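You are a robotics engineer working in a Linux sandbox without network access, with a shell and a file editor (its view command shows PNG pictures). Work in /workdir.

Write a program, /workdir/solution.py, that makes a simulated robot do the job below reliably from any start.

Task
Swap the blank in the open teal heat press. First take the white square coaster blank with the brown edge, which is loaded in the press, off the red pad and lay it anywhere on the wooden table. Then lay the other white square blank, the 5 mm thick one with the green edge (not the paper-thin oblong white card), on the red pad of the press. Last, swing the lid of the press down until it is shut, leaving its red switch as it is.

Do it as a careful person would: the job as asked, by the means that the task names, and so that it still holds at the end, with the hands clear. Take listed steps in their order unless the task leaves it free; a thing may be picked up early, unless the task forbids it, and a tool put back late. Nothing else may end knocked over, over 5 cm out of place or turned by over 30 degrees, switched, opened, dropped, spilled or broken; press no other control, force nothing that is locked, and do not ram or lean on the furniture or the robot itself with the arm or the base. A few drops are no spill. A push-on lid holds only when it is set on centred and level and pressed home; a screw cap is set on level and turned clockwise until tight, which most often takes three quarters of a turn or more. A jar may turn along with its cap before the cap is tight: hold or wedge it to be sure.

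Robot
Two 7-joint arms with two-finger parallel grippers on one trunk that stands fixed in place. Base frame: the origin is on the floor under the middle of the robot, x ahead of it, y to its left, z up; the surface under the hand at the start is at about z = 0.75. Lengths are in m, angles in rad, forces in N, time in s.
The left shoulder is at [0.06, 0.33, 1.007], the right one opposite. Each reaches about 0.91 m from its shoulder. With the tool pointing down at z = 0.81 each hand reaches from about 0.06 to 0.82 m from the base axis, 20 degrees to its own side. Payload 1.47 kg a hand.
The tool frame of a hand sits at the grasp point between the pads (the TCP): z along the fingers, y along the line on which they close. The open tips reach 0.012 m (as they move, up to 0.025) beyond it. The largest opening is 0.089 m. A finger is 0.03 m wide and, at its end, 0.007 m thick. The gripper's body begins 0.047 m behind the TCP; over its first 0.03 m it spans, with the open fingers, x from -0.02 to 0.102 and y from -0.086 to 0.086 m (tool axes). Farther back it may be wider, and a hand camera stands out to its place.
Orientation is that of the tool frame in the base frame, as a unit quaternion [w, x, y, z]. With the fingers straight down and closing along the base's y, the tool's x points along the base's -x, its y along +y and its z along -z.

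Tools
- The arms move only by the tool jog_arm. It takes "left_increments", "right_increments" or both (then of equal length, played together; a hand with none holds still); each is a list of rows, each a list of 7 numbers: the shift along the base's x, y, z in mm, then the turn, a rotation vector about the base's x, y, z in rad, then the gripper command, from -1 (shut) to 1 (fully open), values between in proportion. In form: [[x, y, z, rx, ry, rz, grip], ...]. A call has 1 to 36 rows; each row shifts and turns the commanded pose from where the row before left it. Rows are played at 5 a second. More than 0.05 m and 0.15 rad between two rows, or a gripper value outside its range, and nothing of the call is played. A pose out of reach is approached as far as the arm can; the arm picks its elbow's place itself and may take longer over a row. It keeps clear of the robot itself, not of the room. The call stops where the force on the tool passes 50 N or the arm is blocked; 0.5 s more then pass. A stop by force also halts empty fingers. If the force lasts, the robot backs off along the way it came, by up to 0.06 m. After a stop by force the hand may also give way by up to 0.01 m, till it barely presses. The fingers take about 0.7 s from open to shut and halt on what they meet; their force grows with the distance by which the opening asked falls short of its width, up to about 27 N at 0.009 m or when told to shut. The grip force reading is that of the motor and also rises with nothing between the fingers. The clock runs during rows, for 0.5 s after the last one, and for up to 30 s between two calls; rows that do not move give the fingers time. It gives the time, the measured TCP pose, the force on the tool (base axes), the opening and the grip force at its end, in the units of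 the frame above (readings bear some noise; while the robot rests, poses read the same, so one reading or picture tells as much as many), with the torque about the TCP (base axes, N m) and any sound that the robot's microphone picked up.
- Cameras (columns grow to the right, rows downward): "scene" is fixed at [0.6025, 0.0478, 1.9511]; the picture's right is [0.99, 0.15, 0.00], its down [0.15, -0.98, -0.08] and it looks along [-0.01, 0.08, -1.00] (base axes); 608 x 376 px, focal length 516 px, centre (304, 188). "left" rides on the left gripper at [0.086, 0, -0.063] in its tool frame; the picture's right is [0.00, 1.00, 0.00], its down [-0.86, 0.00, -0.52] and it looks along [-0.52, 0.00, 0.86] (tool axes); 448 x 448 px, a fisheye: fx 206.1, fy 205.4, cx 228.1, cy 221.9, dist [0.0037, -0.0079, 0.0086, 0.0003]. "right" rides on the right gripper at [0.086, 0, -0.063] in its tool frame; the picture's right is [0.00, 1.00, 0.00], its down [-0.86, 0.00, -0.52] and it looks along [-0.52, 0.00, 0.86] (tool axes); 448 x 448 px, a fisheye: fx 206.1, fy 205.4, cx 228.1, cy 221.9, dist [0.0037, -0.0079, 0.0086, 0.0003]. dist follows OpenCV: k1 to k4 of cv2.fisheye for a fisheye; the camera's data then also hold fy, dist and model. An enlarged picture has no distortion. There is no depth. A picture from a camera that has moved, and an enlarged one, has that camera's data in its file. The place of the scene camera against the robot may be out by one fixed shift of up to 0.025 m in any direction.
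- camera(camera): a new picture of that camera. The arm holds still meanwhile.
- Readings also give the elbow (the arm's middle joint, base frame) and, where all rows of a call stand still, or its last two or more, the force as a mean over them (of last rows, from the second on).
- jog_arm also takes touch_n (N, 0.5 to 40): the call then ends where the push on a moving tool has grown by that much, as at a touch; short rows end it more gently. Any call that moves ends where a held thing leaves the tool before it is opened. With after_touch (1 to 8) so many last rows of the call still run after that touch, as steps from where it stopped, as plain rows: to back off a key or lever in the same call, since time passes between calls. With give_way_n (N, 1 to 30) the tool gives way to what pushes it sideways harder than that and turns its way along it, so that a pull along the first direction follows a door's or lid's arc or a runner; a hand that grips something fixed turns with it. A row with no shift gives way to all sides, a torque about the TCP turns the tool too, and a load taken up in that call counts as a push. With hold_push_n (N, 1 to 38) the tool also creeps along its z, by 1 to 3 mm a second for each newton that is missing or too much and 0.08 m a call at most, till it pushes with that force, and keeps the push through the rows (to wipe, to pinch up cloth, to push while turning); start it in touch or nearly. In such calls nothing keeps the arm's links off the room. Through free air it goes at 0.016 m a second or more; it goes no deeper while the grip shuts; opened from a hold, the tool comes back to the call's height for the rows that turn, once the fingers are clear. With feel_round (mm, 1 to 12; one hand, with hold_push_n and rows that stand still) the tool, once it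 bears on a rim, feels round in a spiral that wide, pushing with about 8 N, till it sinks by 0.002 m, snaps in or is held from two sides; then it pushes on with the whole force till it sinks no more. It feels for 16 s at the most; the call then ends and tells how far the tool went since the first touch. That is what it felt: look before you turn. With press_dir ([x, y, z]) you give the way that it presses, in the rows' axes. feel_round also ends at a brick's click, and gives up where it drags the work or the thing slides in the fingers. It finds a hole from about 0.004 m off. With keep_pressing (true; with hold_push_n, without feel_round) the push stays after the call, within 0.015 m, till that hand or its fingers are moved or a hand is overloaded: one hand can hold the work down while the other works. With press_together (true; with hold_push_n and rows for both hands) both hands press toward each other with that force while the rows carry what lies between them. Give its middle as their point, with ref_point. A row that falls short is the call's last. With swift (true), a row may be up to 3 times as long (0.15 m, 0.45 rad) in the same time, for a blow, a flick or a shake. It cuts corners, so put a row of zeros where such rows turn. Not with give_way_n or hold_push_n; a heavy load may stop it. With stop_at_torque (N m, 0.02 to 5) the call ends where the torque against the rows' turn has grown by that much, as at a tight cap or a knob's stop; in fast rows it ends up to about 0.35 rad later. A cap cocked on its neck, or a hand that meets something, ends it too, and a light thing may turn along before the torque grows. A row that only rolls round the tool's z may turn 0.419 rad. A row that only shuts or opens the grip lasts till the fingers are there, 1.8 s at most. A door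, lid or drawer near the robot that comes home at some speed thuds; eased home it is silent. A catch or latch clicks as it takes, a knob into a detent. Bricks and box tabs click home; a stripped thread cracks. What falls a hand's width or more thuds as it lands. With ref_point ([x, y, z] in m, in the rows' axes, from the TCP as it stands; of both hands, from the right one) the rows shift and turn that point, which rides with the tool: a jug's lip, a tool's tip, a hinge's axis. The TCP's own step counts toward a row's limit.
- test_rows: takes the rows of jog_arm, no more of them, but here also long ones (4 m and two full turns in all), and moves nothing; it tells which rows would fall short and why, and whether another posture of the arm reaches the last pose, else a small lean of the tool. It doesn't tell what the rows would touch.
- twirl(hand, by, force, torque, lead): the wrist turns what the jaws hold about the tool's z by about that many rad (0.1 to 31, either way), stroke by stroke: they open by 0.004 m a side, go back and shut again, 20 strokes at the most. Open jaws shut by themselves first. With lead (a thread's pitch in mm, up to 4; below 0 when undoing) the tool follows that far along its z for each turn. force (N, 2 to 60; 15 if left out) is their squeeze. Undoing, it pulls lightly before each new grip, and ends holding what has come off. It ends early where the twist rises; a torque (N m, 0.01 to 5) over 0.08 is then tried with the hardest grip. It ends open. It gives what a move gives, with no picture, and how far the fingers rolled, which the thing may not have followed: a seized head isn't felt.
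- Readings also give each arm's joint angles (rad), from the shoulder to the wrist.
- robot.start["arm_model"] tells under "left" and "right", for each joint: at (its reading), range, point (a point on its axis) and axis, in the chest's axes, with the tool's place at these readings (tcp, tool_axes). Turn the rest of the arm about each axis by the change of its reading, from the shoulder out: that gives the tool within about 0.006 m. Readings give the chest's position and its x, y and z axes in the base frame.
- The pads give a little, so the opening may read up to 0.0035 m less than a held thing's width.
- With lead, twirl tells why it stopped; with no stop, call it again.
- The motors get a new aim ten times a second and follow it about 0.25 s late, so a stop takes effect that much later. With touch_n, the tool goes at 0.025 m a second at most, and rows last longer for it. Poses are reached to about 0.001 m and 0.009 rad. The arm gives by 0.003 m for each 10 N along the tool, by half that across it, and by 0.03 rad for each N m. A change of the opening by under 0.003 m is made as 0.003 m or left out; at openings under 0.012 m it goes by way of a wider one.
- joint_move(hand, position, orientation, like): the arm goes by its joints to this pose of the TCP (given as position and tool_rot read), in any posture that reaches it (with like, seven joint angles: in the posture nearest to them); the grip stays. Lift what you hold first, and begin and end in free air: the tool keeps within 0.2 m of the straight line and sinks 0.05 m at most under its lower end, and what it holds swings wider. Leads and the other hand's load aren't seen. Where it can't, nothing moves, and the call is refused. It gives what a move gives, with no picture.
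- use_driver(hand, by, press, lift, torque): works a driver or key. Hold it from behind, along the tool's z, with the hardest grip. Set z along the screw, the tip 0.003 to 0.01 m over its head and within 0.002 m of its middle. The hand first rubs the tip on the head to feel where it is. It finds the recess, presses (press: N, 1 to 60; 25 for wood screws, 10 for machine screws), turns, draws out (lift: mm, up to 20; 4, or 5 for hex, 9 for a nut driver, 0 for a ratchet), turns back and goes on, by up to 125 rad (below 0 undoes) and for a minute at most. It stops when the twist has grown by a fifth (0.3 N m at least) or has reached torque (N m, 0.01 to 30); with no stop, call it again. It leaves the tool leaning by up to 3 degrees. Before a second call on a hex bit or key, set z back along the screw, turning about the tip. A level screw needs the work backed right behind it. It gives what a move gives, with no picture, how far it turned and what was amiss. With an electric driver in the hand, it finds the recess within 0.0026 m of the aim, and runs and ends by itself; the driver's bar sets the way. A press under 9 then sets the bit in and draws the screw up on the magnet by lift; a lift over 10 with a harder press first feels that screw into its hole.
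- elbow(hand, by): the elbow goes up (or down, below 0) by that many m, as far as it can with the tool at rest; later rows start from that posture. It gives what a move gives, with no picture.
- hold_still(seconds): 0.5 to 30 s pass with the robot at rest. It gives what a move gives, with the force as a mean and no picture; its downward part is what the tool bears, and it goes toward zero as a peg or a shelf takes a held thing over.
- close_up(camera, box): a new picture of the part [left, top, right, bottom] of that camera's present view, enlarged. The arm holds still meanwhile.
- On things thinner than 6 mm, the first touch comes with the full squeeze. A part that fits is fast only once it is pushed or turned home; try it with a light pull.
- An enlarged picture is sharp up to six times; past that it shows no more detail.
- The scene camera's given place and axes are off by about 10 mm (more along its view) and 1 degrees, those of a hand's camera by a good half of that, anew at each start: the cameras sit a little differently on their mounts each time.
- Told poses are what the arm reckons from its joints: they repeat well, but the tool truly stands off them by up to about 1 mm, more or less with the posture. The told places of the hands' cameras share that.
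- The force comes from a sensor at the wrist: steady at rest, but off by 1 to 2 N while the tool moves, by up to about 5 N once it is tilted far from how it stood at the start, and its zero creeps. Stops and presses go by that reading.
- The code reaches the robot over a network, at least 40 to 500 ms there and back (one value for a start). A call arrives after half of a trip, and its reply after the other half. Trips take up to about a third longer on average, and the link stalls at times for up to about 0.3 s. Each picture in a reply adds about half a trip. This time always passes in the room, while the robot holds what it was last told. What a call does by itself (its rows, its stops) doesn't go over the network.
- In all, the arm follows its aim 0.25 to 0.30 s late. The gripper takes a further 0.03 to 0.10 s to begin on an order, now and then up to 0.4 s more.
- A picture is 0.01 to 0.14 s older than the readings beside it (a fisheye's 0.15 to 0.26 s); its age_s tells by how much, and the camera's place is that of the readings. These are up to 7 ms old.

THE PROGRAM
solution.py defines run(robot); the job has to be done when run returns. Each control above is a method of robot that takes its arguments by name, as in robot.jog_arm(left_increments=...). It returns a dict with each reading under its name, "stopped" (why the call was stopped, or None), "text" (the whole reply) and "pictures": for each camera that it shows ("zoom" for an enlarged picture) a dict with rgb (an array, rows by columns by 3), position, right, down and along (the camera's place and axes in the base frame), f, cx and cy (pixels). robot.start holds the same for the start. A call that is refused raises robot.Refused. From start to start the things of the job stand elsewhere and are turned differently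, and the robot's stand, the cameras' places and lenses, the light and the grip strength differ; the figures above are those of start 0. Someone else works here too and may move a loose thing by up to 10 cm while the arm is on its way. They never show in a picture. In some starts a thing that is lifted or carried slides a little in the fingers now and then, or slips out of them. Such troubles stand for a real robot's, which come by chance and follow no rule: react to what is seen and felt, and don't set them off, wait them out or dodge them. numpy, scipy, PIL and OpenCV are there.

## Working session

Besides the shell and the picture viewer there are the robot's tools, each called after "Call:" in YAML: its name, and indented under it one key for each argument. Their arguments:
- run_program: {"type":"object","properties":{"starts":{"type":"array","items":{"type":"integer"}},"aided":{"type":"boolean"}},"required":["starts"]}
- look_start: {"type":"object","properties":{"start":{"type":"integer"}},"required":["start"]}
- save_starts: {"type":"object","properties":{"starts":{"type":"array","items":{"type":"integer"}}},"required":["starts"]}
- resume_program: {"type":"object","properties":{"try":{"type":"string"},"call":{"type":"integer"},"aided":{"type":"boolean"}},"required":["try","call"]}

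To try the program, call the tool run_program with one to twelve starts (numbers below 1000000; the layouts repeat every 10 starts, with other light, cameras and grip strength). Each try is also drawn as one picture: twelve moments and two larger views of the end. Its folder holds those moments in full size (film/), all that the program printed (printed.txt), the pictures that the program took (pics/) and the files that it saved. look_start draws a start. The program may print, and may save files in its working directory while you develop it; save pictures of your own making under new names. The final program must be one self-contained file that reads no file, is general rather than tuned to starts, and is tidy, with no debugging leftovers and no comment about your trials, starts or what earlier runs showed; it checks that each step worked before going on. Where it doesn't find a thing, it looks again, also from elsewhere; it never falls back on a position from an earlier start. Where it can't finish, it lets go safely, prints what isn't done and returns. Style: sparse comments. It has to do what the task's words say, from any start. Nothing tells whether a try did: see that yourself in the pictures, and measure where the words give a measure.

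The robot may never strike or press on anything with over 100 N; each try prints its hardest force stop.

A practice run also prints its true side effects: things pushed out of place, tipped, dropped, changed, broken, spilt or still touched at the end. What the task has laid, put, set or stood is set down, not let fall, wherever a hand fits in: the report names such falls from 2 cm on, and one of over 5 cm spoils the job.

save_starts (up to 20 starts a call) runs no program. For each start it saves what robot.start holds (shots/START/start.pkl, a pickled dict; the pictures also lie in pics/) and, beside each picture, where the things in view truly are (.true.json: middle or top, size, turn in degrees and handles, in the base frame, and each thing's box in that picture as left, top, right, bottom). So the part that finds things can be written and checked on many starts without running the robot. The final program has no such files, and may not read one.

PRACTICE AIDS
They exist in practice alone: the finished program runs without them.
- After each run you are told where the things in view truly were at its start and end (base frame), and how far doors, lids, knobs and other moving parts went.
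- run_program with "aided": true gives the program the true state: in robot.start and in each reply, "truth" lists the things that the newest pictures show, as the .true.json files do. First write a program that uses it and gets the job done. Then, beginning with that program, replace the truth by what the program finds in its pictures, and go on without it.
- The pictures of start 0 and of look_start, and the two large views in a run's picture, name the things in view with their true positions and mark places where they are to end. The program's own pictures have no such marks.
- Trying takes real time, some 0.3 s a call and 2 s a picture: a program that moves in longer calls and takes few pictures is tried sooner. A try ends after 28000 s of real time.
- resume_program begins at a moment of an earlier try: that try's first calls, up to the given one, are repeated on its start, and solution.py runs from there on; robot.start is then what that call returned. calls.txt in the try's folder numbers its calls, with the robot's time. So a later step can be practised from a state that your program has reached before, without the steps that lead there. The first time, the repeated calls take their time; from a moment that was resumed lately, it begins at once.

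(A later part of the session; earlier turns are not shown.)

Call:
run_program:
  starts: [6,8,13,14,12]
  aided: true

```text
start 6: the program ran to its end; ended at 314 s after 205 calls; force stops 0; side effects: none; picture: runs/016_start6/film.png
truly, at the start (base frame, m): brown edged coaster blank middle [0.784, 0.139, 0.802], turned -179.0 degrees; craft table top [0.702, 0.442, 0.75], turned -179.0 degrees; green edged coaster blank middle [0.547, 0.079, 0.752], turned -63.0 degrees; heat press pad top [0.784, 0.139, 0.799], turned -179.0 degrees; heat press lid middle [0.885, 0.14, 0.93], turned to 79.9 degrees (shut -1.0, open 80.0)
truly, at the end (base frame, m): brown edged coaster blank middle [0.587, -0.107, 0.752], turned 176.0 degrees; craft table top [0.702, 0.442, 0.75], turned -179.0 degrees; heat press pad top [0.783, 0.139, 0.799], turned -179.0 degrees; heat press lid middle [0.792, 0.139, 0.83], turned to -0.1 degrees (shut -1.0, open 80.0); heat press switch middle [0.677, 0.077, 0.798], slid to 0.0 (shut 0.0, open 0.016); heat press platen middle [0.783, 0.139, 0.809], turned to 0.1 degrees (shut -2.0, open 2.0); brush water glass middle [0.783, -0.151, 0.8], turned -179.0 degrees; flower transfer sheet middle [0.741, -0.037, 0.75], turned -75.0 degrees; sponge middle [0.636, -0.344, 0.766]; heat press middle [0.788, 0.139, 0.795], turned -179.0 degrees; glue stick middle [0.643, 0.516, 0.798], turned -179.0 degrees; colored pencil middle [0.841, 0.382, 0.82], turned 176.0 degrees; colored pencil middle [0.841, 0.39, 0.82], turned -179.0 degrees; colored pencil middle [0.841, 0.397, 0.82], turned -175.0 degrees
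truly, parts that move: heat press lid turns from -1 (shut) to 80 (open) degrees: 79.9 at the start, -0.1 to 79.9 on the way, -0.1 at the end; heat press switch slides from 0 (shut) to 16 (open) mm: 0 at the start, 0 to 0 on the way, 0 at the end; heat press platen turns from -2 (shut) to 2 (open) degrees: -0 at the start, -0.1 to 0.1 on the way, 0.1 at the end; hole punch lever turns from 0 (shut) to 16 (open) degrees: -0 at the start, -0 to -0 on the way, -0 at the end
slide !still_there slide slide | set up 784 | slide carry carry lower done

start 8: the program ran to its end; ended at 335 s after 234 calls; force stops 0; side effects: none; picture: runs/016_start8/film.png
truly, at the start (base frame, m): brown edged coaster blank middle [0.787, 0.175, 0.802], turned -174.0 degrees; craft table top [0.676, 0.469, 0.75], turned -174.0 degrees; green edged coaster blank middle [0.491, -0.059, 0.752], turned 18.0 degrees; heat press pad top [0.787, 0.175, 0.799], turned -174.0 degrees; heat press lid middle [0.888, 0.186, 0.93], turned to 79.9 degrees (shut -1.0, open 80.0)
truly, at the end (base frame, m): brown edged coaster blank middle [0.542, 0.329, 0.752], turned -165.0 degrees; craft table top [0.676, 0.469, 0.75], turned -174.0 degrees; heat press pad top [0.787, 0.175, 0.799], turned -174.0 degrees; heat press lid middle [0.795, 0.175, 0.83], turned to -0.1 degrees (shut -1.0, open 80.0); heat press switch middle [0.687, 0.103, 0.798], slid to 0.0 (shut 0.0, open 0.016); heat press platen middle [0.787, 0.175, 0.809], turned to 0.1 degrees (shut -2.0, open 2.0); sponge middle [0.687, -0.32, 0.766]; heat press middle [0.792, 0.175, 0.795], turned -174.0 degrees; brush water glass middle [0.814, -0.114, 0.8], turned -174.0 degrees; flower transfer sheet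 middle [0.762, -0.004, 0.75], turned -70.0 degrees; glue stick middle [0.61, 0.537, 0.798], turned -174.0 degrees; colored pencil middle [0.82, 0.422, 0.82], turned -178.0 degrees
truly, parts that move: heat press lid turns from -1 (shut) to 80 (open) degrees: 79.9 at the start, -0.1 to 80 on the way, -0.1 at the end; heat press switch slides from 0 (shut) to 16 (open) mm: 0 at the start, 0 to 0 on the way, 0 at the end; heat press platen turns from -2 (shut) to 2 (open) degrees: -0 at the start, -0.2 to 0.1 on the way, 0.1 at the end
slide | set up 787 | slide carry slide | set up 2 | slide carry slide lower done

start 13: the program ran to its end; ended at 382 s after 208 calls; force stops 0; side effects: none; picture: runs/016_start13/film.png
truly, at the start (base frame, m): brown edged coaster blank middle [0.782, 0.067, 0.802], turned 177.0 degrees; craft table top [0.719, 0.375, 0.75], turned 177.0 degrees; green edged coaster blank middle [0.616, -0.133, 0.752], turned 97.0 degrees; heat press pad top [0.782, 0.067, 0.799], turned 177.0 degrees; heat press lid middle [0.883, 0.063, 0.93], turned to 79.9 degrees (shut -1.0, open 80.0)
truly, at the end (base frame, m): brown edged coaster blank middle [0.565, 0.256, 0.752], turned -167.0 degrees; craft table top [0.719, 0.375, 0.75], turned 177.0 degrees; heat press pad top [0.782, 0.067, 0.799], turned 177.0 degrees; heat press lid middle [0.791, 0.067, 0.83], turned to -0.1 degrees (shut -1.0, open 80.0); heat press switch middle [0.672, 0.012, 0.798], slid to 0.0 (shut 0.0, open 0.016); flower transfer sheet middle [0.729, -0.106, 0.75], turned -79.0 degrees; brush water glass middle [0.764, -0.222, 0.8], turned 177.0 degrees; glue stick middle [0.664, 0.453, 0.798], turned 177.0 degrees; heat press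 platen middle [0.782, 0.067, 0.809], turned to 0.1 degrees (shut -2.0, open 2.0); heat press middle [0.787, 0.067, 0.795], turned 177.0 degrees; colored pencil middle [0.854, 0.307, 0.82], turned 173.0 degrees; sponge middle [0.606, -0.405, 0.766]; colored pencil middle [0.855, 0.314, 0.82], turned 177.0 degrees; colored pencil middle [0.854, 0.322, 0.82], turned -178.0 degrees; pen pot middle [0.838, 0.315, 0.799], turned 177.0 degrees
truly, parts that move: heat press lid turns from -1 (shut) to 80 (open) degrees: 79.9 at the start, -0.1 to 80 on the way, -0.1 at the end; heat press platen turns from -2 (shut) to 2 (open) degrees: -0 at the start, -0.2 to 0.1 on the way, 0.1 at the end; heat press switch slides from 0 (shut) to 16 (open) mm: 0 at the start, 0 to 0 on the way, 0 at the end; hole punch lever turns from 0 (shut) to 16 (open) degrees: -0 at the start, -0 to -0 on the way, -0 at the end
slide | set up 782 | slide carry slide | set up 2 | slide carry lower done

start 14: the program ran to its end; ended at 380 s after 246 calls; force stops 0; side effects: none; picture: runs/016_start14/film.png
truly, at the start (base frame, m): brown edged coaster blank middle [0.794, 0.145, 0.802], turned -176.0 degrees; craft table top [0.695, 0.444, 0.75], turned -176.0 degrees; green edged coaster blank middle [0.403, -0.19, 0.752], turned -10.0 degrees; heat press pad top [0.794, 0.145, 0.799], turned -176.0 degrees; heat press lid middle [0.895, 0.153, 0.93], turned to 79.9 degrees (shut -1.0, open 80.0)
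truly, at the end (base frame, m): brown edged coaster blank middle [0.556, 0.308, 0.752], turned -166.0 degrees; craft table top [0.695, 0.444, 0.75], turned -176.0 degrees; heat press pad top [0.794, 0.145, 0.799], turned -176.0 degrees; heat press lid middle [0.803, 0.146, 0.83], turned to -0.1 degrees (shut -1.0, open 80.0); heat press switch middle [0.692, 0.078, 0.798], slid to 0.0 (shut 0.0, open 0.016); heat press platen middle [0.794, 0.145, 0.809], turned to 0.1 degrees (shut -2.0, open 2.0); brush water glass middle [0.81, -0.144, 0.8], turned -176.0 degrees; flower transfer sheet middle [0.762, -0.033, 0.75], turned -72.0 degrees; heat press middle [0.799, 0.146, 0.795], turned -176.0 degrees; sponge middle [0.674, -0.345, 0.766]; glue stick middle [0.632, 0.514, 0.798], turned -176.0 degrees; colored pencil middle [0.838, 0.392, 0.82], turned 180.0 degrees; colored pencil middle [0.838, 0.399, 0.82], turned -176.0 degrees
truly, parts that move: heat press lid turns from -1 (shut) to 80 (open) degrees: 79.9 at the start, -0.1 to 79.9 on the way, -0.1 at the end; heat press platen turns from -2 (shut) to 2 (open) degrees: -0 at the start, -0.1 to 0.1 on the way, 0.1 at the end; heat press switch slides from 0 (shut) to 16 (open) mm: 0 at the start, 0 to 0 on the way, 0 at the end; hole punch lever turns from 0 (shut) to 16 (open) degrees: -0 at the start, -0 to -0 on the way, -0 at the end
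slide slide !still_there slide | set up 794 | slide carry slide carry lower done

start 12: the program ran to its end; ended at 306 s after 208 calls; force stops 0; side effects: none; picture: runs/016_start12/film.png
truly, at the start (base frame, m): brown edged coaster blank middle [0.742, 0.125, 0.802], turned 180.0 degrees; craft table top [0.668, 0.431, 0.75], turned 180.0 degrees; green edged coaster blank middle [0.513, -0.114, 0.752], turned -162.0 degrees; heat press pad top [0.742, 0.125, 0.799], turned 180.0 degrees; heat press lid middle [0.844, 0.124, 0.93], turned to 79.9 degrees (shut -1.0, open 80.0)
truly, at the end (base frame, m): brown edged coaster blank middle [0.516, 0.306, 0.752], turned -166.0 degrees; craft table top [0.668, 0.431, 0.75], turned 180.0 degrees; heat press pad top [0.742, 0.125, 0.799], turned 180.0 degrees; heat press lid middle [0.751, 0.125, 0.83], turned to -0.1 degrees (shut -1.0, open 80.0); heat press switch middle [0.634, 0.066, 0.798], slid to 0.0 (shut 0.0, open 0.016); heat press platen middle [0.742, 0.125, 0.809], turned to 0.1 degrees (shut -2.0, open 2.0); brush water glass middle [0.735, -0.165, 0.8], turned 180.0 degrees; flower transfer sheet middle [0.696, -0.05, 0.75], turned -76.0 degrees; heat press middle [0.747, 0.125, 0.795], turned 180.0 degrees; sponge middle [0.583, -0.354, 0.766]; glue stick middle [0.61, 0.506, 0.798], turned 180.0 degrees; colored pencil middle [0.805, 0.367, 0.82], turned 175.0 degrees; colored pencil middle [0.806, 0.374, 0.82], turned 180.0 degrees; colored pencil middle [0.805, 0.382, 0.82], turned -176.0 degrees; pen pot middle [0.789, 0.375, 0.799], turned 180.0 degrees; flower transfer sheet middle [0.801, -0.056, 0.75], turned -103.0 degrees
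truly, parts that move: heat press lid turns from -1 (shut) to 80 (open) degrees: 79.9 at the start, -0.1 to 79.9 on the way, -0.1 at the end; heat press switch slides from 0 (shut) to 16 (open) mm: 0 at the start, 0 to 0 on the way, 0 at the end; heat press platen turns from -2 (shut) to 2 (open) degrees: -0 at the start, -0.1 to 0.1 on the way, 0.1 at the end; spray bottle trigger turns from 0 (shut) to 20 (open) degrees: -0 at the start, -0 to -0 on the way, -0 at the end; hole punch lever turns from 0 (shut) to 16 (open) degrees: -0 at the start, -0 to -0 on the way, -0 at the end
slide | set up 742 | slide carry slide | set up 2 | slide carry lower done
```

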